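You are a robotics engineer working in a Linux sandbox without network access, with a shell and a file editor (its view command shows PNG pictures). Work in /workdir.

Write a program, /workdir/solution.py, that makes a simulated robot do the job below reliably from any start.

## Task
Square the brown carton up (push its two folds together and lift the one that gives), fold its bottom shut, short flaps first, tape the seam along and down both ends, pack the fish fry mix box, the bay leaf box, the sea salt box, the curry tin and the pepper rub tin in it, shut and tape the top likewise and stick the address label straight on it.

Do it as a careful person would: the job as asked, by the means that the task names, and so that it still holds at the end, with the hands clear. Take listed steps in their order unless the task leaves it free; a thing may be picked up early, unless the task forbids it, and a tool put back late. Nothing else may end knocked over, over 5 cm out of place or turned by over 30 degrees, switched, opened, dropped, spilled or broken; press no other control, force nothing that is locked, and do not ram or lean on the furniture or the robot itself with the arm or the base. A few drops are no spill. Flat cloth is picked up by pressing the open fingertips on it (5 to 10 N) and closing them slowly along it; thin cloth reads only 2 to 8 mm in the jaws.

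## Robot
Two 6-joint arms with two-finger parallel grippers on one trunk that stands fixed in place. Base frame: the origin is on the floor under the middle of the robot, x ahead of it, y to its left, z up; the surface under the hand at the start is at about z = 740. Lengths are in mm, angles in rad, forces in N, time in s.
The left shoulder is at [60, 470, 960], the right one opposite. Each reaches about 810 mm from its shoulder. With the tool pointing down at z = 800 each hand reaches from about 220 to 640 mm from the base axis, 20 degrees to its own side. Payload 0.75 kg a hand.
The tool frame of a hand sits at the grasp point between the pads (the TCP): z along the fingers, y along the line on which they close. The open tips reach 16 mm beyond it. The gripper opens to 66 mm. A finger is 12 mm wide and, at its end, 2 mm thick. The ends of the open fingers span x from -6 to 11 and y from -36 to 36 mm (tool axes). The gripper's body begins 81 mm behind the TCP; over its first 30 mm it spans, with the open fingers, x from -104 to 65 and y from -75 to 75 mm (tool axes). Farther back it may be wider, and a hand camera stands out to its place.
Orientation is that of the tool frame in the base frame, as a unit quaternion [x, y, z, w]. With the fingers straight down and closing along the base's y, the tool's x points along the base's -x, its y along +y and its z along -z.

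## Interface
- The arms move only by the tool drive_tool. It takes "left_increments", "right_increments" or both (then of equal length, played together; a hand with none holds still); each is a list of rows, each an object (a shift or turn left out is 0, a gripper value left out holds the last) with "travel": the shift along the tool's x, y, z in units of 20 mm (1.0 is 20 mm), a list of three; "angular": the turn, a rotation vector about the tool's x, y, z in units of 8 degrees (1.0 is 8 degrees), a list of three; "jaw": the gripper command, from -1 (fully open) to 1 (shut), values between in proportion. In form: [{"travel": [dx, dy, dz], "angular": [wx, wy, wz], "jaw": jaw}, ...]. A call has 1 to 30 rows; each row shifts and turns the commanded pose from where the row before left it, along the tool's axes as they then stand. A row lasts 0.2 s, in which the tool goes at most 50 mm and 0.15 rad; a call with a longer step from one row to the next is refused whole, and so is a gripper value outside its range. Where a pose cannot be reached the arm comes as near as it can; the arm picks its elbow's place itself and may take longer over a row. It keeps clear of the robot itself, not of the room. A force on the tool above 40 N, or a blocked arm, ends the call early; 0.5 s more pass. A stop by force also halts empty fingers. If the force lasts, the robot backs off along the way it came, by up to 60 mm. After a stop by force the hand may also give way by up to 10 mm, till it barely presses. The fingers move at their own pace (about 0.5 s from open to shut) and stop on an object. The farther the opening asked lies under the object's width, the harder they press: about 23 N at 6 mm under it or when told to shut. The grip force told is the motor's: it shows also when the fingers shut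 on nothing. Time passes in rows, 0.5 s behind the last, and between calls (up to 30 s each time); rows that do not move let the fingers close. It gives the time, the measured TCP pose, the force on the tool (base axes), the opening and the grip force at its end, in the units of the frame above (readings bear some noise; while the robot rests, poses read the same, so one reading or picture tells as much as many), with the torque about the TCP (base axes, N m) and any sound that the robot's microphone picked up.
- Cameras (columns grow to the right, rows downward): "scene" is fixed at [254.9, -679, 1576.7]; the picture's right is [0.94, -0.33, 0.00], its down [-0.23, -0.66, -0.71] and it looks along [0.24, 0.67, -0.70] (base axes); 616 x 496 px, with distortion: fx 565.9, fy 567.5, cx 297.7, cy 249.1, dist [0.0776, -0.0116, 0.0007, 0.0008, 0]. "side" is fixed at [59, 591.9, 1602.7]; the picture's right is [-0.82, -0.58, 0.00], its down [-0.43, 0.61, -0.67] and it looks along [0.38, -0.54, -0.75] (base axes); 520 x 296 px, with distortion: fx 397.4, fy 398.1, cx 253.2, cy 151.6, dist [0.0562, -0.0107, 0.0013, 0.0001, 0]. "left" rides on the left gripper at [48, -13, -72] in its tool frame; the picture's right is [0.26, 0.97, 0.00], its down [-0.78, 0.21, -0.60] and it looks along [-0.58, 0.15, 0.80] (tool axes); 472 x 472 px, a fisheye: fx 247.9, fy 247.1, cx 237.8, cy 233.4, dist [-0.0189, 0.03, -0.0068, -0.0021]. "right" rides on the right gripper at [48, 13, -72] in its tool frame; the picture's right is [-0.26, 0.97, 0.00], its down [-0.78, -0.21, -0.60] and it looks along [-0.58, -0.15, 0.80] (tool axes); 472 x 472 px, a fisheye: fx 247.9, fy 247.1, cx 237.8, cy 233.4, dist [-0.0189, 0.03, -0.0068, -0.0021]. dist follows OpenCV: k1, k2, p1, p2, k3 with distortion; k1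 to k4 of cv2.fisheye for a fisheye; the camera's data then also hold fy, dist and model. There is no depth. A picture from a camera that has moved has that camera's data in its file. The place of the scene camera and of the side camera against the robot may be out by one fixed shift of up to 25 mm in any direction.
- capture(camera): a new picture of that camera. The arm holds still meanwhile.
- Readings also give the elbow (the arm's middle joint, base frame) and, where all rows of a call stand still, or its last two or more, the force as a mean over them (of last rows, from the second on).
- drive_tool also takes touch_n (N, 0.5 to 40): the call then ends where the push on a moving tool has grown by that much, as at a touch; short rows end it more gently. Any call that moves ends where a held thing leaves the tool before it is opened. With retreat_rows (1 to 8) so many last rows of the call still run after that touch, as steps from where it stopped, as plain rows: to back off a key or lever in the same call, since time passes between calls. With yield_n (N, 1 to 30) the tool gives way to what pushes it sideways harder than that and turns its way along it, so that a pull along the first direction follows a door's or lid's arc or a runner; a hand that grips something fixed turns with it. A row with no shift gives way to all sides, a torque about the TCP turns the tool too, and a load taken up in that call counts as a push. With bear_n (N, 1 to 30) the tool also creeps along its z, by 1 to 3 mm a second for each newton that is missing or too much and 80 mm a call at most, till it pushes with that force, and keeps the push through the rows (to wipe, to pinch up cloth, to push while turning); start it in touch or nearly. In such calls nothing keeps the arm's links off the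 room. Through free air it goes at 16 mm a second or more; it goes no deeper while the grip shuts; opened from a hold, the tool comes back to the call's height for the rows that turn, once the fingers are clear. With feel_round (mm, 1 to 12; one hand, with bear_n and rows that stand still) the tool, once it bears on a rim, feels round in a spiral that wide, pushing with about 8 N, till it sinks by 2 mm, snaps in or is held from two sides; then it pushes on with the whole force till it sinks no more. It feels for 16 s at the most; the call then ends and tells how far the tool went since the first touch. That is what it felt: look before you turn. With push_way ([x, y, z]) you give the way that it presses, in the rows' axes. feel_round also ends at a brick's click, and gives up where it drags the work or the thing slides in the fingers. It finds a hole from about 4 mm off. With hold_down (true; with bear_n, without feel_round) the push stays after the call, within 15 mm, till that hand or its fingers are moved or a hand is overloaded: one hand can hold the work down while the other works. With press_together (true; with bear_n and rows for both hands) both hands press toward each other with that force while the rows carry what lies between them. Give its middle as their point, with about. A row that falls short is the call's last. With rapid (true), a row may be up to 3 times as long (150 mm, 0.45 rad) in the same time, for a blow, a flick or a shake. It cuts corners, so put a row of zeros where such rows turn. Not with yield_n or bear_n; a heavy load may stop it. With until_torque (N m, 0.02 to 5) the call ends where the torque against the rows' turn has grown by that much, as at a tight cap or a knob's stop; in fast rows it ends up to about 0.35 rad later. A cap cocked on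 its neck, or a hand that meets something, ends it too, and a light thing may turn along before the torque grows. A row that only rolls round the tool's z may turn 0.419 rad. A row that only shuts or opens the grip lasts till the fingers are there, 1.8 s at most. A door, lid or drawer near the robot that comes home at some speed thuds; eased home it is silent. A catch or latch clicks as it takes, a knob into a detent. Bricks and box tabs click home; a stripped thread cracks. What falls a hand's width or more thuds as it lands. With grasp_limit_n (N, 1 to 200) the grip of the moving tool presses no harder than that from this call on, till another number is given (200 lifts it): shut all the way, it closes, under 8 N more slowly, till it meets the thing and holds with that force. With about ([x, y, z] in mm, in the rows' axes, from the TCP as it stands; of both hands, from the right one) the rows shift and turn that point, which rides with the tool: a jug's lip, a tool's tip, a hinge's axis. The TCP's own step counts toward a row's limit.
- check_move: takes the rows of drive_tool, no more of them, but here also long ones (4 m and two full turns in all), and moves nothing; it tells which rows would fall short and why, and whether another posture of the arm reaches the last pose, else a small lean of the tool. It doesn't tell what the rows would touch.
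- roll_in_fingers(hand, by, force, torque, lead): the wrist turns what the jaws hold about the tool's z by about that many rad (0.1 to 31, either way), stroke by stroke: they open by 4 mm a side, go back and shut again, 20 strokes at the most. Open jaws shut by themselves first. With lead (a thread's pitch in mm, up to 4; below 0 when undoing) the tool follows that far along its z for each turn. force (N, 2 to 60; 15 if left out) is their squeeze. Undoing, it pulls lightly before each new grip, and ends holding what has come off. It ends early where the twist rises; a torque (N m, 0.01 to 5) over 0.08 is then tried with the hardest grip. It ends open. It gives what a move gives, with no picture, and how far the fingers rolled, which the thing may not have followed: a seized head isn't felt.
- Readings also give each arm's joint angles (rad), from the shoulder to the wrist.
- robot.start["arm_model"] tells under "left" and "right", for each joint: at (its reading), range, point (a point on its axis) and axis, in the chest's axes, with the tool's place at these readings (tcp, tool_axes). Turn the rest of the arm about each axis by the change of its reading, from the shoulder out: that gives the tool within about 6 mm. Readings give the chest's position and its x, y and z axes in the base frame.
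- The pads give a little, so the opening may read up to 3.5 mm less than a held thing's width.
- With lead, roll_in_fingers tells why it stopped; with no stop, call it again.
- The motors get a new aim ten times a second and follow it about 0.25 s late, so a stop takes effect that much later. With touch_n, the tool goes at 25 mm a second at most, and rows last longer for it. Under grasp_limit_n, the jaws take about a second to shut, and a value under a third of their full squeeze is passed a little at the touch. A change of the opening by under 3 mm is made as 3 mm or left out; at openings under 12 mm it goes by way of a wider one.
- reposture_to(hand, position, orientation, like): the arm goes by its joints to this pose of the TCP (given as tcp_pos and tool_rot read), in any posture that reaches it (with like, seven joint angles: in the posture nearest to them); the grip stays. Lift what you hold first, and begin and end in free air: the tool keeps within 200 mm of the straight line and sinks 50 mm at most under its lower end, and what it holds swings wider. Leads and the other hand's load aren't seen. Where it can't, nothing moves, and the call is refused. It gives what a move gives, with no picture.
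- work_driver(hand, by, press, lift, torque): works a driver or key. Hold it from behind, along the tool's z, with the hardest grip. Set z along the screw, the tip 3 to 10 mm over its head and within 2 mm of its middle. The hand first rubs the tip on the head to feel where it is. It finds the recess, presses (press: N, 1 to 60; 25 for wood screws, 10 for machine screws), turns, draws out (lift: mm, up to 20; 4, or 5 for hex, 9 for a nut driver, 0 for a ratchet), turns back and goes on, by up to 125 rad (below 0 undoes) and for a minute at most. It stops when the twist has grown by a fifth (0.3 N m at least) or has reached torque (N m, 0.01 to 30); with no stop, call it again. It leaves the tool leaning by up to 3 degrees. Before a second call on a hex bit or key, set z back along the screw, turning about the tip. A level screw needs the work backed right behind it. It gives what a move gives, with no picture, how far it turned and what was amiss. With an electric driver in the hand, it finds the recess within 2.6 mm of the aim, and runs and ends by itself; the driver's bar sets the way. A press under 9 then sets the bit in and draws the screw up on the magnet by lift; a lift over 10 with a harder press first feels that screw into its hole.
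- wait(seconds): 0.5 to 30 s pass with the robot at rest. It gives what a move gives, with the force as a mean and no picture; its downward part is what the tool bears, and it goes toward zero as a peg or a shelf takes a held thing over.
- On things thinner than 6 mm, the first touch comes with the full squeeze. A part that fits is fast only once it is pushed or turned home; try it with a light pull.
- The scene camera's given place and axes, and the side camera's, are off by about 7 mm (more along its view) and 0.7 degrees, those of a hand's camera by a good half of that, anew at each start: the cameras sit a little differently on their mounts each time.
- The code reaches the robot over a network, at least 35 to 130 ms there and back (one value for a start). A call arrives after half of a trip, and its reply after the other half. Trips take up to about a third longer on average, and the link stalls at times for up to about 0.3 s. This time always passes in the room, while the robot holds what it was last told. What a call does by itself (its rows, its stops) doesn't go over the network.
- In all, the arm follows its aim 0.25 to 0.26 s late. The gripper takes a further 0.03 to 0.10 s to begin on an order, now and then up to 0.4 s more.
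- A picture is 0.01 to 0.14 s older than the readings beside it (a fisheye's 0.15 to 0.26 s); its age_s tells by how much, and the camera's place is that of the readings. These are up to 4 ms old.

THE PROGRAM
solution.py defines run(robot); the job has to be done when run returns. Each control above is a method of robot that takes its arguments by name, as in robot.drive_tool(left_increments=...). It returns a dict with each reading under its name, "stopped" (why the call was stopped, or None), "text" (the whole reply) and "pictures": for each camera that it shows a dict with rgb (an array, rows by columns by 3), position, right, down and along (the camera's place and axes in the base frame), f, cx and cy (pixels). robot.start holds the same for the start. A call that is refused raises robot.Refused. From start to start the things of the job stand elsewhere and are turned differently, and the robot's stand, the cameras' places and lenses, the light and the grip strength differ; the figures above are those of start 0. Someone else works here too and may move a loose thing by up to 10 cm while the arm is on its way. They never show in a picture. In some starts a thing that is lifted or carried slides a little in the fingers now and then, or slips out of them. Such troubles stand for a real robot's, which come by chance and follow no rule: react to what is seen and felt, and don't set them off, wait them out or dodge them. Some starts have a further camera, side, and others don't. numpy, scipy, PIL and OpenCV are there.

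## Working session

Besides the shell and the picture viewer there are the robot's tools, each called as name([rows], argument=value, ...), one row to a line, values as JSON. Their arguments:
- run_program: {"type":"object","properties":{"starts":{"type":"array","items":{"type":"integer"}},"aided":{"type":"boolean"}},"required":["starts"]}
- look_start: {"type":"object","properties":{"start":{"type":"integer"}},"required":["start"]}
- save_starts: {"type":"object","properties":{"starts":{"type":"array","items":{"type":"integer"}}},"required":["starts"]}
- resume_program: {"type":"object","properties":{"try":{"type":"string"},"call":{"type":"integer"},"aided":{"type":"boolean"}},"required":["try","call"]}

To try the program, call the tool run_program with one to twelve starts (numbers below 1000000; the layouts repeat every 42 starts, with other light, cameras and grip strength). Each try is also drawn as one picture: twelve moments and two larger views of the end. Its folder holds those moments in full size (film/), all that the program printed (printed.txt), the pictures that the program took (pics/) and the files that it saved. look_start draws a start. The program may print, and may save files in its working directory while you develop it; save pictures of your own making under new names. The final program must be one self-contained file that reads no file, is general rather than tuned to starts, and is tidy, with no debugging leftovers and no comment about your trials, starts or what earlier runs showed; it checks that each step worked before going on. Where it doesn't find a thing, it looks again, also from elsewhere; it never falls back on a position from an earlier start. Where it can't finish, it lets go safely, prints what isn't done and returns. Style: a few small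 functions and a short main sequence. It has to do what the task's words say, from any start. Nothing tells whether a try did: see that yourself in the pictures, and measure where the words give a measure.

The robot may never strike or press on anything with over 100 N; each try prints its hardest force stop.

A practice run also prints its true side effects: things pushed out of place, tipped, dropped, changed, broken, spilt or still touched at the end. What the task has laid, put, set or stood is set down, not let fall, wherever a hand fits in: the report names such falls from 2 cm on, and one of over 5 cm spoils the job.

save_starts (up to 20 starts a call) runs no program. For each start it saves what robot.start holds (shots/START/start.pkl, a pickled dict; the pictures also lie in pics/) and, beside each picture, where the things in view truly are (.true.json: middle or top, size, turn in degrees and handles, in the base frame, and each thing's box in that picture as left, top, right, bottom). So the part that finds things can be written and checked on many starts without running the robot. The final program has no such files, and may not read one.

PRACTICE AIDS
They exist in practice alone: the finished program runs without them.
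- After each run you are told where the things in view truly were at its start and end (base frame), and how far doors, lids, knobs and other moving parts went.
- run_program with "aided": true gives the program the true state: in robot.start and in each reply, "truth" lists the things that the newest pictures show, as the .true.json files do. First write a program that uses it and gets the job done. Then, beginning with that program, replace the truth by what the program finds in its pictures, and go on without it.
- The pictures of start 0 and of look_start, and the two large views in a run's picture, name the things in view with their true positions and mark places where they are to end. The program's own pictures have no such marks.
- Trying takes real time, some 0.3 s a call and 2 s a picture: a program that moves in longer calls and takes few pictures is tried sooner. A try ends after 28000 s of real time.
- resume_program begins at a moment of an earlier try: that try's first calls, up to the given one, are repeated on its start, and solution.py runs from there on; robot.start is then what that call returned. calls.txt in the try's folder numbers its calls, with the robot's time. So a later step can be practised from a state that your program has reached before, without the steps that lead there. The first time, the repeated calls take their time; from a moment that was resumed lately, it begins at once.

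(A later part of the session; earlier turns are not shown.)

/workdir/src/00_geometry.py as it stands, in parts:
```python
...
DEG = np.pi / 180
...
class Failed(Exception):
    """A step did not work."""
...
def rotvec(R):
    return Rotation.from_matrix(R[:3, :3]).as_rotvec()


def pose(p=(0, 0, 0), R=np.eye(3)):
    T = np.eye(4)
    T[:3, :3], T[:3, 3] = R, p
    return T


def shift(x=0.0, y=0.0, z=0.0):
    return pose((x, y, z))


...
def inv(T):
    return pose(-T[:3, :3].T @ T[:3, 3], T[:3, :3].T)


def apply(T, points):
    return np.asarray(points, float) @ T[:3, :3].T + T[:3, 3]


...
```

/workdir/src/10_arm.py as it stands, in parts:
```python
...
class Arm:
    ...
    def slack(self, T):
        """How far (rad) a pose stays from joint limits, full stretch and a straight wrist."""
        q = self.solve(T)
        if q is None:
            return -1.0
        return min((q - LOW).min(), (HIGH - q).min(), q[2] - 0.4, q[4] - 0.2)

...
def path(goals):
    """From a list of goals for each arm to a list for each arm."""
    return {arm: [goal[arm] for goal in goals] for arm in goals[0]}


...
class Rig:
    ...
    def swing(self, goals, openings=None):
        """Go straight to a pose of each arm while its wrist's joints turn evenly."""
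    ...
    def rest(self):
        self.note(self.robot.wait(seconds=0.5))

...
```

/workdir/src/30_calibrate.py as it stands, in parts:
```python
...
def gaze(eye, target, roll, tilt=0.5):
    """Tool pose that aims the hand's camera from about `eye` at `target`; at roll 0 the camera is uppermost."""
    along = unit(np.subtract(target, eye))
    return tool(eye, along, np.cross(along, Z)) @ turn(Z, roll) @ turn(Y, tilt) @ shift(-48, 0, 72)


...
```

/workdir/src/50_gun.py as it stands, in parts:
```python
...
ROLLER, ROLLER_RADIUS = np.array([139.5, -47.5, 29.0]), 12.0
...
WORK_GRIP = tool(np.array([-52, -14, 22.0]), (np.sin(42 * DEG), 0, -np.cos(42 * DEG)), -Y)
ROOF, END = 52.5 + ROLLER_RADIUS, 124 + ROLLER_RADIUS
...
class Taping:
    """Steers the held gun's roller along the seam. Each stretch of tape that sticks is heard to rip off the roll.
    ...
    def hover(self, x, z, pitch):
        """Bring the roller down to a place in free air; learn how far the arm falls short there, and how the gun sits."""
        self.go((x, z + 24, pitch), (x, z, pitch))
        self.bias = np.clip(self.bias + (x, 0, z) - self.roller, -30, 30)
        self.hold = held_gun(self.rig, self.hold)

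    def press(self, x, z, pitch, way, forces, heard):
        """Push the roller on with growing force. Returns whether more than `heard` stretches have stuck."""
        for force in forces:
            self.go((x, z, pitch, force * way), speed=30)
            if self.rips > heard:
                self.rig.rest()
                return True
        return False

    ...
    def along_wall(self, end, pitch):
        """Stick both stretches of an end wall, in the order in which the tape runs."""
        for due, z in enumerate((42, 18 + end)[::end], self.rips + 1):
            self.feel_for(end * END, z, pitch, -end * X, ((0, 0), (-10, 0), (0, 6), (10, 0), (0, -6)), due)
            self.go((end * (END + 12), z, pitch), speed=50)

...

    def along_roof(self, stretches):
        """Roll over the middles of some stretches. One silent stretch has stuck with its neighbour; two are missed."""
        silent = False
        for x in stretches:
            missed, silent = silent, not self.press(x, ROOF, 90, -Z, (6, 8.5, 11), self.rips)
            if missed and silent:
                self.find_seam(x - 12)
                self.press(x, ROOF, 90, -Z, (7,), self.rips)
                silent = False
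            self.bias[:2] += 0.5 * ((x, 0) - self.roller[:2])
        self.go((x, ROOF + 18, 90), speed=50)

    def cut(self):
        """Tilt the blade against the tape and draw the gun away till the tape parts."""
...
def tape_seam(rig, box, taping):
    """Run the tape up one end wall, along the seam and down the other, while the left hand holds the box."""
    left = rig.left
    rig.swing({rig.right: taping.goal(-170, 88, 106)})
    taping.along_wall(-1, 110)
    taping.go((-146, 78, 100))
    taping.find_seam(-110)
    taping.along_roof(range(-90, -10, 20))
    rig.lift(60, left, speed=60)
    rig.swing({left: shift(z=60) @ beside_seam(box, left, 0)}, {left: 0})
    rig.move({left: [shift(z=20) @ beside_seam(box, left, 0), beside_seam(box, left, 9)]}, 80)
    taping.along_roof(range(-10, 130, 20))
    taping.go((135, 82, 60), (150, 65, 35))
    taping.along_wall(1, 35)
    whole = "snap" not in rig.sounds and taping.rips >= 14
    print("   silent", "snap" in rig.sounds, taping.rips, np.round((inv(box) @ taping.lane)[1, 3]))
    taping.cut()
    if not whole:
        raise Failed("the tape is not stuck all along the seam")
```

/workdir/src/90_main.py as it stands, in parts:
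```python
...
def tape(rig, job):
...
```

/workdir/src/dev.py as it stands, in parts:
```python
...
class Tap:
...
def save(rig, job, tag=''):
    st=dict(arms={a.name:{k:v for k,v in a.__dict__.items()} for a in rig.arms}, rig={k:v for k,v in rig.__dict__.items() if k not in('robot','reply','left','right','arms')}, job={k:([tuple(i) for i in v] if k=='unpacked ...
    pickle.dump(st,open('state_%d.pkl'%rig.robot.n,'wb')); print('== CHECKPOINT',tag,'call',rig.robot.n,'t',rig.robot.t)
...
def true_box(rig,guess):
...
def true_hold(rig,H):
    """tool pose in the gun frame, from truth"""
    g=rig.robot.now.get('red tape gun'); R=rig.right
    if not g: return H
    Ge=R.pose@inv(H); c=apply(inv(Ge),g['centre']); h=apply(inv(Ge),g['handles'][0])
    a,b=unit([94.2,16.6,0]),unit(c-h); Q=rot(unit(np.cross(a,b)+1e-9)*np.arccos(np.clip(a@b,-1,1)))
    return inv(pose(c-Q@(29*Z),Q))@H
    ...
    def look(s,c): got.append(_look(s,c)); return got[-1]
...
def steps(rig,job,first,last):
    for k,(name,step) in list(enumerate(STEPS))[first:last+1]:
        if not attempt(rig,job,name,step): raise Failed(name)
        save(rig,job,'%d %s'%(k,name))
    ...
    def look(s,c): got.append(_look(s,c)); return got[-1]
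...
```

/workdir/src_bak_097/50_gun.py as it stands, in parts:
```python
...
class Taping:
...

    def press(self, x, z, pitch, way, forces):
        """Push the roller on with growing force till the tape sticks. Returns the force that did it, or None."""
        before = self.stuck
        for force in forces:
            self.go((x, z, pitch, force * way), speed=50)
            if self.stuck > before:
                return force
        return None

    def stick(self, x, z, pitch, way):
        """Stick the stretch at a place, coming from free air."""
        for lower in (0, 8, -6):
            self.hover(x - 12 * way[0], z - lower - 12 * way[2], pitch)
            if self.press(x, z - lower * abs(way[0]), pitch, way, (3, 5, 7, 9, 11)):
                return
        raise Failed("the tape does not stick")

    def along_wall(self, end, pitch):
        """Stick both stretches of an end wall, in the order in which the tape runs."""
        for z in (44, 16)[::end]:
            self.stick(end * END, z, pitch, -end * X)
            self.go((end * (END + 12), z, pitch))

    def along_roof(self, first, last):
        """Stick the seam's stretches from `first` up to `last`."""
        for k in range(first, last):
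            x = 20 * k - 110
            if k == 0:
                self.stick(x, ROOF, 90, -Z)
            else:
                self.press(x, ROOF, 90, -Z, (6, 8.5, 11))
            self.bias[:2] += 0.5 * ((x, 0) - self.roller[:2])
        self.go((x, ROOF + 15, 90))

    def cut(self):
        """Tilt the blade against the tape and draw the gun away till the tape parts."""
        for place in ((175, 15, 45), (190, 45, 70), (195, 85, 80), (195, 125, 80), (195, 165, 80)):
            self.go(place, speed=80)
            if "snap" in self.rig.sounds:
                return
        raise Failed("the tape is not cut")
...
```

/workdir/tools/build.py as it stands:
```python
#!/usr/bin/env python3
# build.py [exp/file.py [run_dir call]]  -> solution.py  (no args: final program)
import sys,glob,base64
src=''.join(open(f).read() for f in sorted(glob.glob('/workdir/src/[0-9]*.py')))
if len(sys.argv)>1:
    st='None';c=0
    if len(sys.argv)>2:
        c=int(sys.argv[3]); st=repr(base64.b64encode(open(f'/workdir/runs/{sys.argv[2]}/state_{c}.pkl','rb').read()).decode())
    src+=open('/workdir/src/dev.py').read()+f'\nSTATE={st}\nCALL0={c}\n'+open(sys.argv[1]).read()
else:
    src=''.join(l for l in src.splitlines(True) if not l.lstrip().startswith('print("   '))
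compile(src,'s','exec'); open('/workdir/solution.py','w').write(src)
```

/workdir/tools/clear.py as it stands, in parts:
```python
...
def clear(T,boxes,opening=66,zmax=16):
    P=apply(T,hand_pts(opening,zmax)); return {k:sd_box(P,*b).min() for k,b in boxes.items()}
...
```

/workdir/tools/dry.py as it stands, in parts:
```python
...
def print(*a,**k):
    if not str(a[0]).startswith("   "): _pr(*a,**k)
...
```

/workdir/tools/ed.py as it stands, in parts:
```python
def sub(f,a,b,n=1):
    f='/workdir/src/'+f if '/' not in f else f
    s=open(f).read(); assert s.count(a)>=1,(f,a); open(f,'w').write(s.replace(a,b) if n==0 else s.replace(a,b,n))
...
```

resume_program(try="105_start13", call=135, aided=true)

```text
start 13: the program ran to its end; ended at 416 s after 134 calls; force stops 0; side effects: none; picture: runs/114_start13/film.png
truly, at the start (base frame, mm): brown carton middle [395.0, -95.0, 742.0], turned -90.0 degrees; fish fry mix box middle [457.0, 200.0, 772.0], turned 161.0 degrees; brown carton inside top [350.0, -95.0, 828.0], turned -90.0 degrees; bay leaf box middle [540.0, 274.0, 767.0], turned 161.0 degrees; sea salt box middle [479.0, 401.0, 769.0], turned 161.0 degrees; curry tin middle [443.0, 313.0, 772.0], turned 158.0 degrees; pepper rub tin middle [577.0, 362.0, 772.0], turned 158.0 degrees; address label middle [639.0, -480.0, 815.0], turned -90.0 degrees; brown carton left bottom flap middle [305.0, -60.0, 749.0], turned to 0.0 degrees (shut 90.0, open 0.0); brown carton front bottom flap middle [301.0, -95.0, 742.0], turned to 0.0 degrees (shut 90.0, open 0.0); brown carton left wall middle [395.0, -60.0, 749.0], turned to 2.0 degrees (shut 90.0, open 0.0); seasoning board middle [492.0, 288.0, 746.0], turned 158.0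 degrees; brown carton left top flap middle [485.0, -60.0, 749.0], turned to 0.0 degrees (shut 90.0, open 0.0); brown carton front top flap middle [489.0, -95.0, 742.0], turned to 0.0 degrees (shut 90.0, open 0.0); brown carton back bottom flap middle [301.0, -265.0, 752.0], turned to 0.0 degrees (shut 90.0, open 0.0); brown carton back wall middle [395.0, -265.0, 752.0], turned to 178.0 degrees (shut 90.0, open 0.0)
truly, at the end (base frame, mm): brown carton middle [332.0, -183.0, 876.0], turned -41.0 degrees; fish fry mix box middle [457.0, 200.0, 772.0], turned 161.0 degrees; brown carton inside top [389.0, -118.0, 921.0], turned -41.0 degrees; bay leaf box middle [540.0, 274.0, 767.0], turned 161.0 degrees; sea salt box middle [479.0, 401.0, 769.0], turned 161.0 degrees; curry tin middle [443.0, 313.0, 772.0], turned 158.0 degrees; pepper rub tin middle [577.0, 362.0, 772.0], turned 158.0 degrees; address label middle [639.0, -480.0, 815.0], turned -90.0 degrees; brown carton left bottom flap middle [330.0, -66.0, 923.0], turned to 90.0 degrees (shut 90.0, open 0.0); brown carton back bottom flap middle [418.0, -85.0, 927.0], turned to 90.3 degrees (shut 90.0, open 0.0); brown carton left wall middle [297.0, -38.0, 876.0], turned to 89.9 degrees (shut 90.0, open 0.0); brown carton front bottom flap middle [361.0, -151.0, 927.0], turned to 90.1 degrees (shut 90.0, open 0.0); brown carton right bottom flap middle [449.0, -169.0, 923.0], turned to 90.0 degrees (shut 90.0, open 0.0); brown carton back wall middle [446.0, -52.0, 876.0], turned to 90.1 degrees (shut 90.0, open 0.0); brown carton right wall middle [481.0, -197.0, 876.0], turned to 89.9 degrees (shut 90.0, open 0.0); brown carton left top flap middle [296.0, -37.0, 787.0], turned to -1.0 degrees (shut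 90.0, open 0.0)
truly, parts that move: brown carton left bottom flap turns from 90 (shut) to 0 (open) degrees: 0 at the start, 0 to 90 on the way, 90 at the end; brown carton front bottom flap turns from 90 (shut) to 0 (open) degrees: 0 at the start, 0 to 90.3 on the way, 90.1 at the end; brown carton left wall turns from 90 (shut) to 0 (open) degrees: 2 at the start, 2 to 90 on the way, 89.9 at the end; brown carton left top flap turns from 90 (shut) to 0 (open) degrees: 0 at the start, -1.2 to 0 on the way, -1 at the end; brown carton front top flap turns from 90 (shut) to 0 (open) degrees: 0 at the start, -3.4 to 0 on the way, -1 at the end; brown carton back bottom flap turns from 90 (shut) to 0 (open) degrees: 0 at the start, 0 to 90.3 on the way, 90.3 at the end; brown carton back wall turns from 90 (shut) to 0 (open) degrees: 178 at the start, 90 to 178 on the way, 90.1 at the end; brown carton right bottom flap turns from 90 (shut) to 0 (open) degrees: 87.2 at the start, 87.2 to 90 on the way, 90 at the end
```

```bash
cd /workdir && cp final_111.py solution.py; grep -a "true \[\|silent\|Trouble\|FAIL" runs/114_start13/out.txt | cut -c1-160 | head -50; ls runs/114_start13/pics | tail -4
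```

```text
186 z22 F5 true [-141.2    0.3   21.3] bel [-131.   -1.   24.] ['rip'] pitch 108 tilt 90 [342.7, -199.8, 876.0]
191 z7 F3 true [-140.4    0.1    8.3] bel [-137.    0.    6.] ['rip'] pitch 110 tilt 90 [342.7, -200.8, 876.0]
197 z25 F5 true [-140.     1.1   25.2] bel [-136.    0.   24.] ['rip'] pitch 110 tilt 90 [342.7, -200.8, 876.0]
202 z44 F3 true [-139.1   -1.4   47.3] bel [-138.   -1.   42.] ['rip'] pitch 111 tilt 90 [342.7, -200.8, 876.0]
242 z52 F3 true [134.8  -4.   37.9] bel [136.  -1.  44.] ['rip', 'rip', 'rip'] pitch 34 tilt 90 [339.7, -192.8, 876.0]
243 slide 46 true [133.7  -3.7  36.9] bel [134.  -1.  44.] [] pitch 34 tilt 90 [340.7, -192.8, 876.0]
244 slide 41 true [135.7  -4.1  31. ] bel [133.   1.  41.] [] pitch 35 tilt 90 [340.7, -192.8, 876.0]
245 slide 36 true [135.   -3.6  28. ] bel [133.   1.  37.] [] pitch 35 tilt 90 [340.7, -192.8, 876.0]
246 slide 31 true [135.4  -2.8  25.7] bel [132.   1.  35.] [] pitch 36 tilt 90 [340.7, -192.8, 876.0]
247 slide 26 true [135.8  -4.   21.5] bel [132.  -0.  31.] [] pitch 36 tilt 90 [340.7, -192.8, 876.0]
248 slide 21 true [134.6  -4.9  19. ] bel [132.  -0.  28.] [] pitch 35 tilt 90 [340.7, -192.8, 876.0]
249 slide 16 true [135.   -4.1  13.7] bel [132.  -1.  23.] ['rip'] pitch 36 tilt 90 [340.7, -192.8, 876.0]
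250 slide 11 true [135.3  -5.1   8.5] bel [132.  -1.  18.] [] pitch 36 tilt 90 [340.7, -192.8, 876.0]
251 slide 6 true [136.5  -5.    2.7] bel [132.  -0.  13.] [] pitch 36 tilt 90 [340.7, -192.8, 876.0]
252 slide 1 true [135.   -4.   -1.3] bel [132.  -1.   8.] [] pitch 36 tilt 90 [340.7, -192.8, 876.0]
253 back true [144.9  -7.   -9.3] bel [142.  -1.   1.] [] pitch 36 tilt 90 [340.7, -192.8, 876.0]
   silent False 18 -5.0
269 FAILED C [337.7, -184.8, 876.0] -41.0 90 BBF=90 FBF=90 LBF=90 LTF=-1 LW=90 RBF=90
308_left.json
308_left.png
309_right.json
309_right.png
```

```bash
cd /workdir && python3 - <<'EOF'
import glob,numpy as np
from PIL import Image
fs=sorted(glob.glob('runs/114_start13/pics/*.png'))[-2:]+[sorted(glob.glob('runs/114_start13/film/*.png'))[-1]]
ims=[(255*(np.array(Image.open(f).convert('RGB').resize((int(480*Image.open(f).size[0]/Image.open(f).size[1]),480)))/255.)**0.7).astype(np.uint8) for f in fs]
Image.fromarray(np.hstack(ims)).save('v/a.png')
EOF
```

```text
(no output)
```

View /workdir/v/a.png

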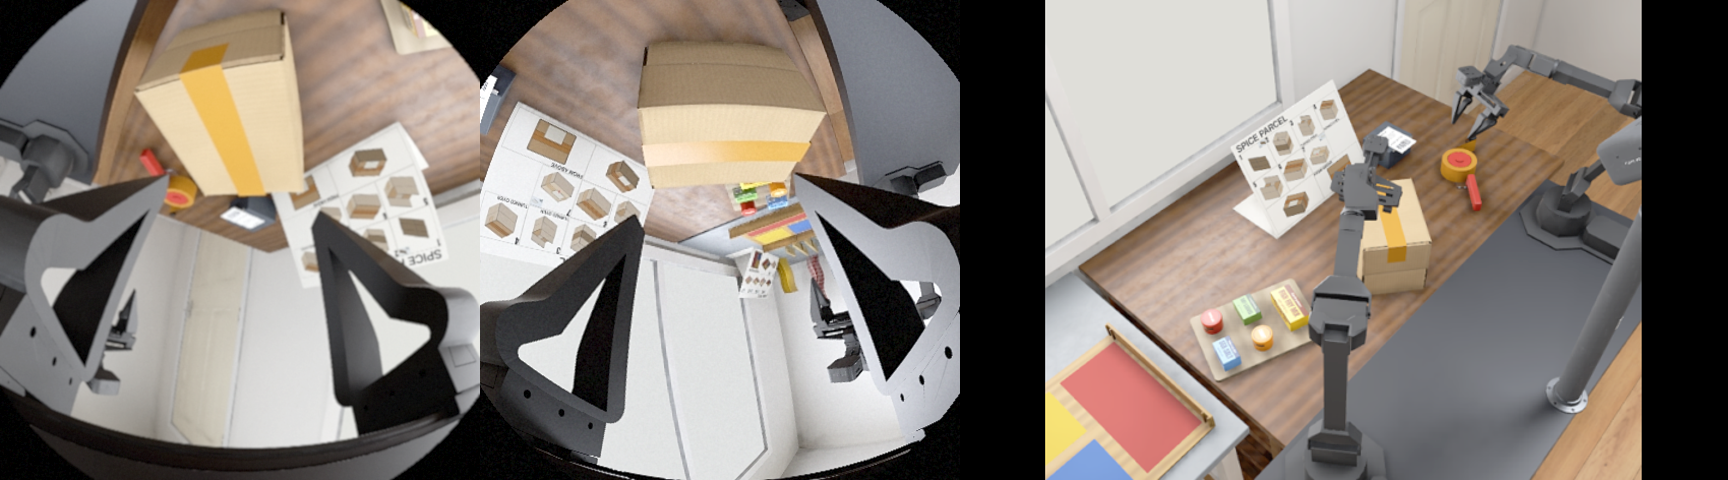

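```bash
cd /workdir && cp src/50_gun.py src_50_gun_111.bak && cat tools/ed.py | head -20 && python3 - <<'EOF'
p='src/50_gun.py'; s=open(p).read()
a=s.index('    def press(self, x, z, pitch, way, forces, heard):'); b=s.index('    def along_roof(self, stretches):')
s=s[:a]+'''    def press(self, x, z, pitch, way, forces):
        """Push the roller on with growing force. Returns the force at which a stretch has stuck, or 0."""
        heard = self.rips
        for force in forces:
            self.go((x, z, pitch, force * way), speed=30)
            if self.rips > heard:
                self.rig.rest()
                return force
        return 0

    def feel_for(self, x, z, pitch, way, offsets):
        """Come from free air and press at a place, then beside and below it, till a stretch sticks. Returns the force."""
        lane = self.lane
        for aside, lower in offsets:
            self.lane = lane @ shift(y=aside)
            self.hover(x - 12 * way[0], z - lower - 12 * way[2], pitch)
            if way[0] > 0:
                self.bias[2] = 0  # at the first wall the push itself takes up the lag in height
            force = self.press(x, z - lower, pitch, way, (3, 5, 7, 9))
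            if force:
                return force
        raise Failed("the tape does not stick")

    def find_wall(self, end, z, pitch):
        return self.feel_for(end * END, z, pitch, -end * X, ((0, 0), (-10, 0), (0, 6), (10, 0), (0, -6)))

    def find_seam(self, x):
        self.feel_for(x, ROOF, 90, -Z, ((0, 0), (-10, 0), (10, 0)))

    def slide_down(self, end, pitch, force):
        """Slide from an end wall's middle stretch just till the lowest sticks: below it lies the other seam's tape."""
        for z in range(20, -15, -5):
            if self.press(end * END, z, pitch, -end * X, [force]):
                return self.go((end * (END + 12), z + 10, pitch), speed=50)
        raise Failed("the tape does not reach down the end")

    def up_first_wall(self):
        self.slide_down(-1, 110, self.find_wall(-1, 25, 110) + 1)
        for z in 25, 44:
            self.find_wall(-1, z, 110)
            self.go((-END - 12, z, 110), speed=50)

    def down_last_wall(self):
        force = self.find_wall(1, 52, 35) + 2
        self.press(END, 28, 35, -X, [force])
        self.slide_down(1, 35, force)

'''+s[b:]
s=s.replace("not self.press(x, ROOF, 90, -Z, (6, 8.5, 11), self.rips)","not self.press(x, ROOF, 90, -Z, (6, 8.5, 11))").replace("self.press(x, ROOF, 90, -Z, (7,), self.rips)","self.press(x, ROOF, 90, -Z, [7])")
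s=s.replace("taping.along_wall(-1, 110)","taping.up_first_wall()").replace("taping.along_wall(1, 35)","taping.down_last_wall()").replace("taping.rips >= 14","taping.rips >= 16")
open(p,'w').write(s)
EOF
cat > exp/wall3.py <<'EOF'
BOX=[None]; SEEN=[0]; LINE=[]
_go=Taping.go
def go(s,*p,**k):
    _go(s,*p,**k); rig=s.rig; q=p[-1]
    if abs(q[0])>=END-1 and abs(q[0])<=END+13 and q[1]<60 and len(p)==1:
        Ht=true_hold(rig,s.hold); G=inv(true_box(rig,BOX[0]))@s.arm.pose@inv(Ht); r=apply(G,ROLLER); new=rig.sounds[SEEN[0]:][-2:]
        LINE.append('%d%s>%.0f%s'%(q[1],'F%d'%np.abs(q[3]).max() if len(q)>3 else 'b',r[2],''.join(w[0] for w in new).replace('r','*').upper()))
    elif LINE and not (len(p)==2 and q[1]<60):
        print('wall',rig.robot.n,' '.join(LINE),'| twist',(rotvec(inv(true_hold(rig,s.hold))@WORK_GRIP)/DEG).round().astype(int)); LINE.clear()
    SEEN[0]=len(rig.sounds)
Taping.go=go
_ts=tape_seam
def tape_seam(rig,box,taping):
    BOX[0]=box; SEEN[0]=0; _ts(rig,box,taping)
EOF
cp exp/wall3.py exp/wall4.py; cat >> exp/wall3.py <<'EOF'
def experiment(rig,job):
    tape(rig,job)
    for a in (200,260):
      for r in (0,np.pi):
        T=gaze(apply(job.box,(-a,120,200)),apply(job.box,(-124,0,0)),r,0.17)
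        if rig.right.slack(T)>0.1: rig.swing({rig.right:T}); rig.rest(); rig.look(rig.right); return
EOF
cat >> exp/wall4.py <<'EOF'
def experiment(rig,job):
    steps(rig,job,0,99)
EOF
python3 tools/build.py exp/wall3.py 105_start13 135
```

```text
def sub(f,a,b,n=1):
    f='/workdir/src/'+f if '/' not in f else f
    s=open(f).read(); assert s.count(a)>=1,(f,a); open(f,'w').write(s.replace(a,b) if n==0 else s.replace(a,b,n))
def cut(f,a,b,new=''):
    """replace from the start of a up to (not including) b; b None = to the end"""
    f='/workdir/src/'+f if '/' not in f else f
    s=open(f).read(); i=s.index(a); j=len(s) if b is None else s.index(b,i+1); open(f,'w').write(s[:i]+new+s[j:])
```

resume_program(try="105_start13", call=135, aided=true)

```text
start 13: the program ran to its end; ended at 405 s after 125 calls; force stops 0; side effects: none; picture: runs/115_start13/film.png
truly, at the start (base frame, mm): brown carton middle [395.0, -95.0, 742.0], turned -90.0 degrees; fish fry mix box middle [457.0, 200.0, 772.0], turned 161.0 degrees; brown carton inside top [350.0, -95.0, 828.0], turned -90.0 degrees; bay leaf box middle [540.0, 274.0, 767.0], turned 161.0 degrees; sea salt box middle [479.0, 401.0, 769.0], turned 161.0 degrees; curry tin middle [443.0, 313.0, 772.0], turned 158.0 degrees; pepper rub tin middle [577.0, 362.0, 772.0], turned 158.0 degrees; address label middle [639.0, -480.0, 815.0], turned -90.0 degrees; brown carton left bottom flap middle [305.0, -60.0, 749.0], turned to 0.0 degrees (shut 90.0, open 0.0); brown carton front bottom flap middle [301.0, -95.0, 742.0], turned to 0.0 degrees (shut 90.0, open 0.0); brown carton left wall middle [395.0, -60.0, 749.0], turned to 2.0 degrees (shut 90.0, open 0.0); seasoning board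 middle [492.0, 288.0, 746.0], turned 158.0 degrees; brown carton left top flap middle [485.0, -60.0, 749.0], turned to 0.0 degrees (shut 90.0, open 0.0); brown carton front top flap middle [489.0, -95.0, 742.0], turned to 0.0 degrees (shut 90.0, open 0.0); brown carton back bottom flap middle [301.0, -265.0, 752.0], turned to 0.0 degrees (shut 90.0, open 0.0); brown carton back wall middle [395.0, -265.0, 752.0], turned to 178.0 degrees (shut 90.0, open 0.0)
truly, at the end (base frame, mm): brown carton middle [333.0, -183.0, 876.0], turned -41.0 degrees; fish fry mix box middle [457.0, 200.0, 772.0], turned 161.0 degrees; brown carton inside top [390.0, -118.0, 921.0], turned -41.0 degrees; bay leaf box middle [540.0, 274.0, 767.0], turned 161.0 degrees; sea salt box middle [479.0, 401.0, 769.0], turned 161.0 degrees; curry tin middle [443.0, 313.0, 772.0], turned 158.0 degrees; pepper rub tin middle [577.0, 362.0, 772.0], turned 158.0 degrees; address label middle [639.0, -480.0, 815.0], turned -90.0 degrees; brown carton back bottom flap middle [419.0, -85.0, 927.0], turned to 90.3 degrees (shut 90.0, open 0.0); brown carton left bottom flap middle [331.0, -66.0, 923.0], turned to 90.0 degrees (shut 90.0, open 0.0); brown carton front bottom flap middle [362.0, -151.0, 927.0], turned to 90.1 degrees (shut 90.0, open 0.0); brown carton back wall middle [447.0, -52.0, 876.0], turned to 90.0 degrees (shut 90.0, open 0.0); brown carton right bottom flap middle [450.0, -169.0, 923.0], turned to 90.0 degrees (shut 90.0, open 0.0); brown carton left wall middle [298.0, -38.0, 876.0], turned to 90.0 degrees (shut 90.0, open 0.0); red tape gun middle [419.0, -527.0, 769.0], turned -49.0 degrees; brown carton right wall middle [482.0, -198.0, 876.0], turned to 90.0 degrees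 (shut 90.0, open 0.0)
truly, parts that move: brown carton left bottom flap turns from 90 (shut) to 0 (open) degrees: 0 at the start, 0 to 90 on the way, 90 at the end; brown carton front bottom flap turns from 90 (shut) to 0 (open) degrees: 0 at the start, 0 to 90.3 on the way, 90.1 at the end; brown carton left wall turns from 90 (shut) to 0 (open) degrees: 2 at the start, 2 to 90 on the way, 90 at the end; brown carton left top flap turns from 90 (shut) to 0 (open) degrees: 0 at the start, -1.2 to 0 on the way, -1.1 at the end; brown carton front top flap turns from 90 (shut) to 0 (open) degrees: 0 at the start, -4.3 to 0 on the way, -1.2 at the end; brown carton back bottom flap turns from 90 (shut) to 0 (open) degrees: 0 at the start, 0 to 90.3 on the way, 90.3 at the end; brown carton back wall turns from 90 (shut) to 0 (open) degrees: 178 at the start, 90 to 178 on the way, 90 at the end; brown carton right bottom flap turns from 90 (shut) to 0 (open) degrees: 87.2 at the start, 87.2 to 90 on the way, 90 at the end
```

```bash
cd /workdir && cp final_111.py solution.py; grep -a "^wall\|silent\|Trouble\|FAIL" runs/115_start13/out.txt | cut -c1-260 | head -50; ls runs/115_start13/pics | tail -4
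```

```text
wall 206 25F3>31 25F5>31* 20F6>28 15F6>26 10F6>19 5F6>15 0F6>10* 10b>17 25F3>33* 25b>32 44F3>50 44F5>43* 44b>54 | twist [ 1 -5 -2]
wall 253 52F3>48* 28F5>48 20F5>48 15F5>48 10F5>48 5F5>47 0F5>47 -5F5>48 -10F5>46 | twist [ 1 -7  0]
260 FAILED C [338.7, -184.8, 876.0] -41.0 90 BBF=90 FBF=90 LBF=90 LW=90 RBF=90
280_right.json
280_right.png
295_right.json
295_right.png
```

```bash
cd /workdir && python3 - <<'EOF'
import sys; sys.path.insert(0,'tools')
from ed import *
cut('50_gun.py','    def up_first_wall(self):','    def along_roof','''    def up_first_wall(self):
        self.slide_down(-1, 110, self.find_wall(-1, 24, 110) + 1)
        self.find_wall(-1, 42, 110)
        self.go((-END - 12, 42, 110), speed=50)

    def down_last_wall(self):
        force = self.find_wall(1, 50, 35) + 2
        self.go((END + 12, 50, 35), (END + 12, 32, 35), speed=50)
        self.press(END, 28, 35, -X, [force])
        self.slide_down(1, 35, force)

''')
sub('50_gun.py','taping.rips >= 16','taping.rips >= 15')
EOF
python3 tools/build.py exp/wall3.py 105_start13 135
```

```text
(no output)
```

resume_program(try="105_start13", call=135, aided=true)

```text
start 13: the program ran to its end; ended at 411 s after 124 calls; force stops 0; side effects: none; picture: runs/116_start13/film.png
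truly, at the start (base frame, mm): brown carton middle [395.0, -95.0, 742.0], turned -90.0 degrees; fish fry mix box middle [457.0, 200.0, 772.0], turned 161.0 degrees; brown carton inside top [350.0, -95.0, 828.0], turned -90.0 degrees; bay leaf box middle [540.0, 274.0, 767.0], turned 161.0 degrees; sea salt box middle [479.0, 401.0, 769.0], turned 161.0 degrees; curry tin middle [443.0, 313.0, 772.0], turned 158.0 degrees; pepper rub tin middle [577.0, 362.0, 772.0], turned 158.0 degrees; address label middle [639.0, -480.0, 815.0], turned -90.0 degrees; brown carton left bottom flap middle [305.0, -60.0, 749.0], turned to 0.0 degrees (shut 90.0, open 0.0); brown carton front bottom flap middle [301.0, -95.0, 742.0], turned to 0.0 degrees (shut 90.0, open 0.0); brown carton left wall middle [395.0, -60.0, 749.0], turned to 2.0 degrees (shut 90.0, open 0.0); seasoning board middle [492.0, 288.0, 746.0], turned 158.0 degrees; brown carton left top flap middle [485.0, -60.0, 749.0], turned to 0.0 degrees (shut 90.0, open 0.0); brown carton front top flap middle [489.0, -95.0, 742.0], turned to 0.0 degrees (shut 90.0, open 0.0); brown carton back bottom flap middle [301.0, -265.0, 752.0], turned to 0.0 degrees (shut 90.0, open 0.0); brown carton back wall middle [395.0, -265.0, 752.0], turned to 178.0 degrees (shut 90.0, open 0.0)
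truly, at the end (base frame, mm): brown carton middle [333.0, -185.0, 876.0], turned -41.0 degrees; fish fry mix box middle [457.0, 200.0, 772.0], turned 161.0 degrees; brown carton inside top [390.0, -120.0, 921.0], turned -41.0 degrees; bay leaf box middle [540.0, 274.0, 767.0], turned 161.0 degrees; sea salt box middle [479.0, 401.0, 769.0], turned 161.0 degrees; curry tin middle [443.0, 313.0, 772.0], turned 158.0 degrees; pepper rub tin middle [577.0, 362.0, 772.0], turned 158.0 degrees; address label middle [639.0, -480.0, 815.0], turned -90.0 degrees; brown carton right bottom flap middle [449.0, -171.0, 923.0], turned to 90.0 degrees (shut 90.0, open 0.0); brown carton right wall middle [482.0, -200.0, 876.0], turned to 89.8 degrees (shut 90.0, open 0.0); brown carton front bottom flap middle [361.0, -152.0, 927.0], turned to 90.2 degrees (shut 90.0, open 0.0); brown carton left bottom flap middle [330.0, -68.0, 923.0], turned to 90.0 degrees (shut 90.0, open 0.0); brown carton right top flap middle [482.0, -200.0, 787.0], turned to -1.0 degrees (shut 90.0, open 0.0); brown carton back bottom flap middle [419.0, -87.0, 927.0], turned to 90.3 degrees (shut 90.0, open 0.0); brown carton left wall middle [298.0, -40.0, 876.0], turned to 89.8 degrees (shut 90.0, open 0.0); brown carton front top flap middle [333.0, -185.0, 783.0], turned to 0.3 degrees (shut 90.0, open 0.0)
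truly, parts that move: brown carton left bottom flap turns from 90 (shut) to 0 (open) degrees: 0 at the start, 0 to 90 on the way, 90 at the end; brown carton front bottom flap turns from 90 (shut) to 0 (open) degrees: 0 at the start, 0 to 90.3 on the way, 90.2 at the end; brown carton left wall turns from 90 (shut) to 0 (open) degrees: 2 at the start, 2 to 90 on the way, 89.8 at the end; brown carton left top flap turns from 90 (shut) to 0 (open) degrees: 0 at the start, -1.2 to 0 on the way, -1 at the end; brown carton front top flap turns from 90 (shut) to 0 (open) degrees: 0 at the start, -4 to 0.3 on the way, 0.3 at the end; brown carton back bottom flap turns from 90 (shut) to 0 (open) degrees: 0 at the start, 0 to 90.3 on the way, 90.3 at the end; brown carton back wall turns from 90 (shut) to 0 (open) degrees: 178 at the start, 90 to 178 on the way, 90.2 at the end; brown carton right bottom flap turns from 90 (shut) to 0 (open) degrees: 87.2 at the start, 87.2 to 90 on the way, 90 at the end
```

```bash
cd /workdir && cp final_111.py solution.py; grep -a "^wall\|silent\|Trouble\|FAIL" runs/116_start13/out.txt | cut -c1-260 | head -50; ls runs/116_start13/pics | tail -4
```

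```text
wall 198 24F3>26 24F5>25* 20F6>23 15F6>19 10F6>15 5F6>13* 15b>19 42F3>42* 42b>48 | twist [ 2  2 -1]
   silent False 18 -5.0
wall 241 50F3>39* 28F5>19* 20F5>13* 30b>21 | twist [-1  4  1]
295_right.json
295_right.png
299_right.json
299_right.png
```

```bash
cd /workdir && python3 - <<'EOF'
import sys; sys.path.insert(0,'tools')
from ed import *
cut('50_gun.py','    def slide_down(self','    def along_roof','''    def slide_down(self, end, start, pitch, force):
        """Slide from an end wall's middle stretch just till the lowest sticks: below it lies the other seam's tape."""
        for z in range(start - 5, -15, -5):
            if self.press(end * END, z, pitch, -end * X, [force]):
                return self.go((end * (END + 12), z + 10, pitch), speed=50)
        raise Failed("the tape does not reach down the end")

    def up_first_wall(self):
        self.slide_down(-1, 24, 110, self.find_wall(-1, 24, 110) + 1)
        self.find_wall(-1, 42, 110)
        self.go((-END - 12, 42, 110), speed=50)

    def down_last_wall(self):
        force = self.find_wall(1, 50, 35) + 2
        self.go((END + 12, 50, 35), (END + 12, 36, 35), speed=50)
        self.press(END, 32, 35, -X, [force])
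        self.slide_down(1, 32, 35, force)

''')
import numpy as np
from PIL import Image
Image.open('runs/116_start13/pics/299_right.png').resize((708,708),Image.LANCZOS).save('v/a.png')
EOF
python3 tools/build.py exp/wall4.py; cat tools/brief.sh
```

```text
#!/bin/bash
# brief.sh run : troubles per start
for d in /workdir/runs/$1*; do echo "## ${d##*/}"; grep -h "silent\|Trouble\|Not done\|heard: .*snap, \|thud\|! in\|! sight\|STOPPED\|Error" $d/out.txt | grep -v "silent 0 False 16 -6" | sed 's/ C \[.*//' | cut -c1-130; done
```

View /workdir/v/a.png

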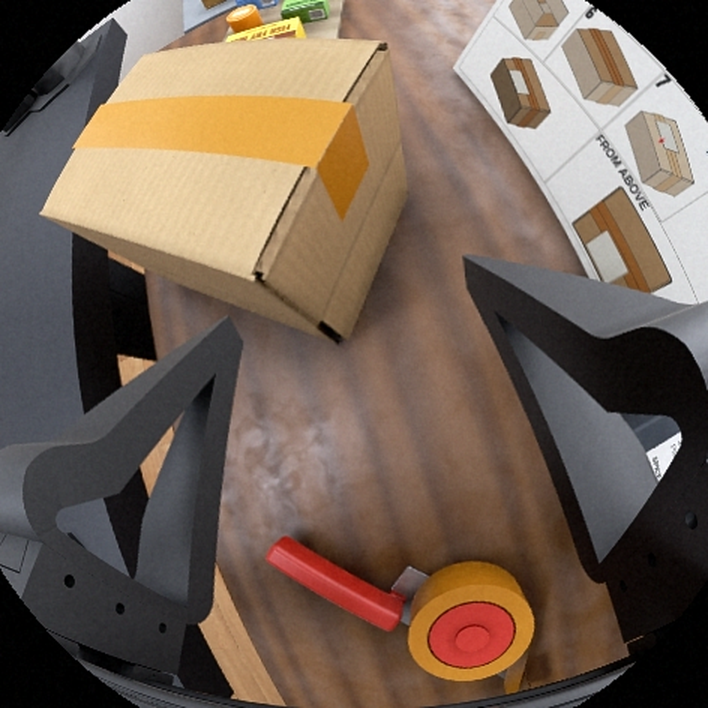

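```bash
cd /workdir && sed -n 95,175p src/30_calibrate.py; cat src/48_carry.py; ls runs/111_start255/pics | grep png | head -70 | tr '\n' ' '
```

```text
def gaze(eye, target, roll, tilt=0.5):
    """Tool pose that aims the hand's camera from about `eye` at `target`; at roll 0 the camera is uppermost."""
    along = unit(np.subtract(target, eye))
    return tool(eye, along, np.cross(along, Z)) @ turn(Z, roll) @ turn(Y, tilt) @ shift(-48, 0, 72)


def calibration_poses(arm, target):
    """Varied poses, high over the table, from which the hand's camera sees the whole flat carton."""
    poses = []
    for x, y, z, roll in ((380, 200, 1130, 0), (330, 330, 1030, -50), (470, 260, 1050, -80), (430, 150, 1150, -130),
                          (300, 220, 1060, 40), (400, 310, 1000, 80), (470, 210, 1100, 120), (340, 150, 1130, 150),
                          (420, 250, 1020, 20), (300, 290, 1120, -20)):
        eye = np.array([x, arm.side * y + 0.5 * target[1], z])
        poses.append(gaze(eye, target, arm.side * roll * DEG))
    return poses


def calibrate(rig, flat):
    """Find the arms' and cameras' errors from views of the flat carton. Returns the carton's place."""
    sights, misfits = [], []
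    for k, poses in enumerate(zip(*[calibration_poses(arm, flat[:3, 3]) for arm in rig.arms])):
        for arm, view in views_from(rig, dict(zip(rig.arms, poses))).items():
            sight = sight_flat(view, flat, 26 if k < 3 else 12)
            if sight:
                view.tones = None
                sights.append((arm, view, *sight))
                flat, misfits = solve_calibration(rig, sights, flat)
    for _ in range(2):
        if len(sights) > 10 and max(misfits) > 4:
            del sights[np.argmax(misfits)]
            flat, misfits = solve_calibration(rig, sights, flat)
    print("   sights", [sum(sight[0] is arm for sight in sights) for arm in rig.arms], np.sort(misfits)[-3:].round(1))
    if min(sum(sight[0] is arm for sight in sights) for arm in rig.arms) < 5 or max(misfits) > 4:
        for arm in rig.arms:
            arm.terms = 0 * arm.terms
        raise Failed("the views of the flat carton do not agree")
    return flat


# ---------------------------------------------------------------- moving the box

CORNER, PIVOT = np.array([124.0, -89.0, 0.0]), -22.0


def on_end_walls(rig, box, room=0.0, force=0.0):
    """Goals for shut fingertips on the two end walls."""
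    goals = {}
    for arm in rig.arms:
        normal = arm.side * box[:3, 0]
        along = -heading((94 if arm is rig.left else -74) * DEG) - 0.62 * Z
        T = tool(apply(box, (arm.side * 125, 0, 22)), along, np.cross(Z, along), (-3, 0, 16))
        goals[arm] = arm.pressing(T @ shift(z=-room), -force * normal)
    return goals


def carry_box(rig, box, to, flaps):
    """Clamp the box between its end walls, gently while no flaps brace it, and set it down at another place."""
    force = 4.5 if box[2, 3] > TOP_UP and flaps in (OPEN, CREASED) else 7
    way = [on_end_walls(rig, shift(z=50) @ box, 80), on_end_walls(rig, box, 50), on_end_walls(rig, box, 22)]
    rig.swing(way[0], {arm: 0 for arm in rig.arms})
    rig.move(path(way))
    rig.move(on_end_walls(rig, box, 0, force), 40)
    lifted = [shift(z=15) @ between(box, to, t) for t in np.linspace(0, 1, 7)]
    rig.move(path([on_end_walls(rig, T, 0, force) for T in lifted + [to]]), 80)
    rig.move(path([on_end_walls(rig, to, 12), on_end_walls(rig, to, 50), on_end_walls(rig, shift(z=50) @ to, 80)]), 100)


def place_box(rig, job, spot, flaps):
    """Find the box, and carry it to a spot unless it is about there."""
    for _ in range(3):
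        job.box = find_box(rig, job.box, flaps)
        if near(job.box, spot, 24, 9):
            return job.box
        carry_box(rig, job.box, spot, flaps)
        job.box = spot
    raise Failed("the box does not get to its place")


def on_corners(rig, box, room=0.0, force=0.0):
    """Goals for open hands astride two opposite edges of the box, leaning toward where the arms come from."""
    goals = {}
    for arm in rig.arms:
        out = arm.side * unit(X - Y)
        want = box[:3, :3].T @ unit(heading((80 if arm is rig.left else -92) * DEG) + 0.6 * Z)
        swerve = np.clip(np.arctan2(np.cross(out, want)[2], out @ want), -0.4, 0.4)
        rise, level = np.clip(np.arcsin(want[2]), -0.55, 0.55), rot(Z * swerve) @ out
        middle = arm.side * CORNER + PIVOT * Z - 33 * rot(-Z * swerve) @ out + room * level
        T = tool(middle, -level * np.cos(rise) - Z * np.sin(rise), np.cross(Z, level), (4, 0, 16))
        goals[arm] = arm.pressing(box @ T, -force * box[:3, :3] @ unit(arm.side * CORNER))
    return goals


def roll_over(rig, box, spot):
    """Turn the box over about the diagonal between two opposite edges. Returns where it should then stand."""
    yaw = 72 * DEG - yaw_of(box) - 2 * np.arctan2(CORNER[1], CORNER[0])
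    way = []
    for t in np.linspace(0, 1, 25):
        height = np.interp(t, [0, 0.2, 0.75, 1], [BOTTOM_UP + PIVOT, 950, 950, TOP_UP - PIVOT])
        R = rot(Z * yaw * t ** 2) @ box[:3, :3] @ rot(unit(CORNER) * -np.pi * np.clip((t - 0.05) / 0.85, 0, 1))
        way.append(pose(np.r_[box[:2, 3] + t * (spot - box[:2, 3]), height], R) @ shift(z=-PIVOT))
    start = [on_corners(rig, shift(z=130) @ box, 70), on_corners(rig, box, 60), on_corners(rig, box, 25)]
    reach_box(rig, box, SHUT, start, {arm: 66 for arm in rig.arms})
    rig.move(on_corners(rig, box, 0, 8), 40)
    rig.move(path([on_corners(rig, T, 0, 8) for T in way]), 100)
    rig.move(path([on_corners(rig, way[-1], 12), on_corners(rig, way[-1], 60),
                   on_corners(rig, shift(z=130) @ way[-1], 70)]), 100)
    return placed(*spot, 72 * DEG, TOP_UP)
000_left.png 000_right.png 000_scene.png 000_side.png 003_left.png 004_right.png 008_left.png 009_right.png 013_left.png 014_right.png 017_left.png 018_right.png 023_left.png 024_right.png 029_left.png 030_right.png 034_left.png 035_right.png 039_right.png 043_left.png 044_right.png 047_left.png 048_right.png 058_left.png 059_right.png 063_left.png 064_right.png 068_left.png 069_right.png 072_left.png 073_right.png 078_left.png 079_right.png 084_left.png 085_right.png 089_left.png 090_right.png 093_right.png 097_left.png 098_right.png 101_left.png 102_right.png 111_left.png 112_right.png 116_left.png 117_right.png 120_left.png 121_right.png 124_left.png 125_right.png 130_left.png 131_right.png 136_left.png 137_right.png 140_left.png 141_right.png 145_right.png 148_left.png 149_right.png 153_left.png 154_right.png 157_right.png 161_right.png 164_left.png 165_right.png 169_right.png 172_right.png 176_right.png 190_right.png 193_left.png 
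```

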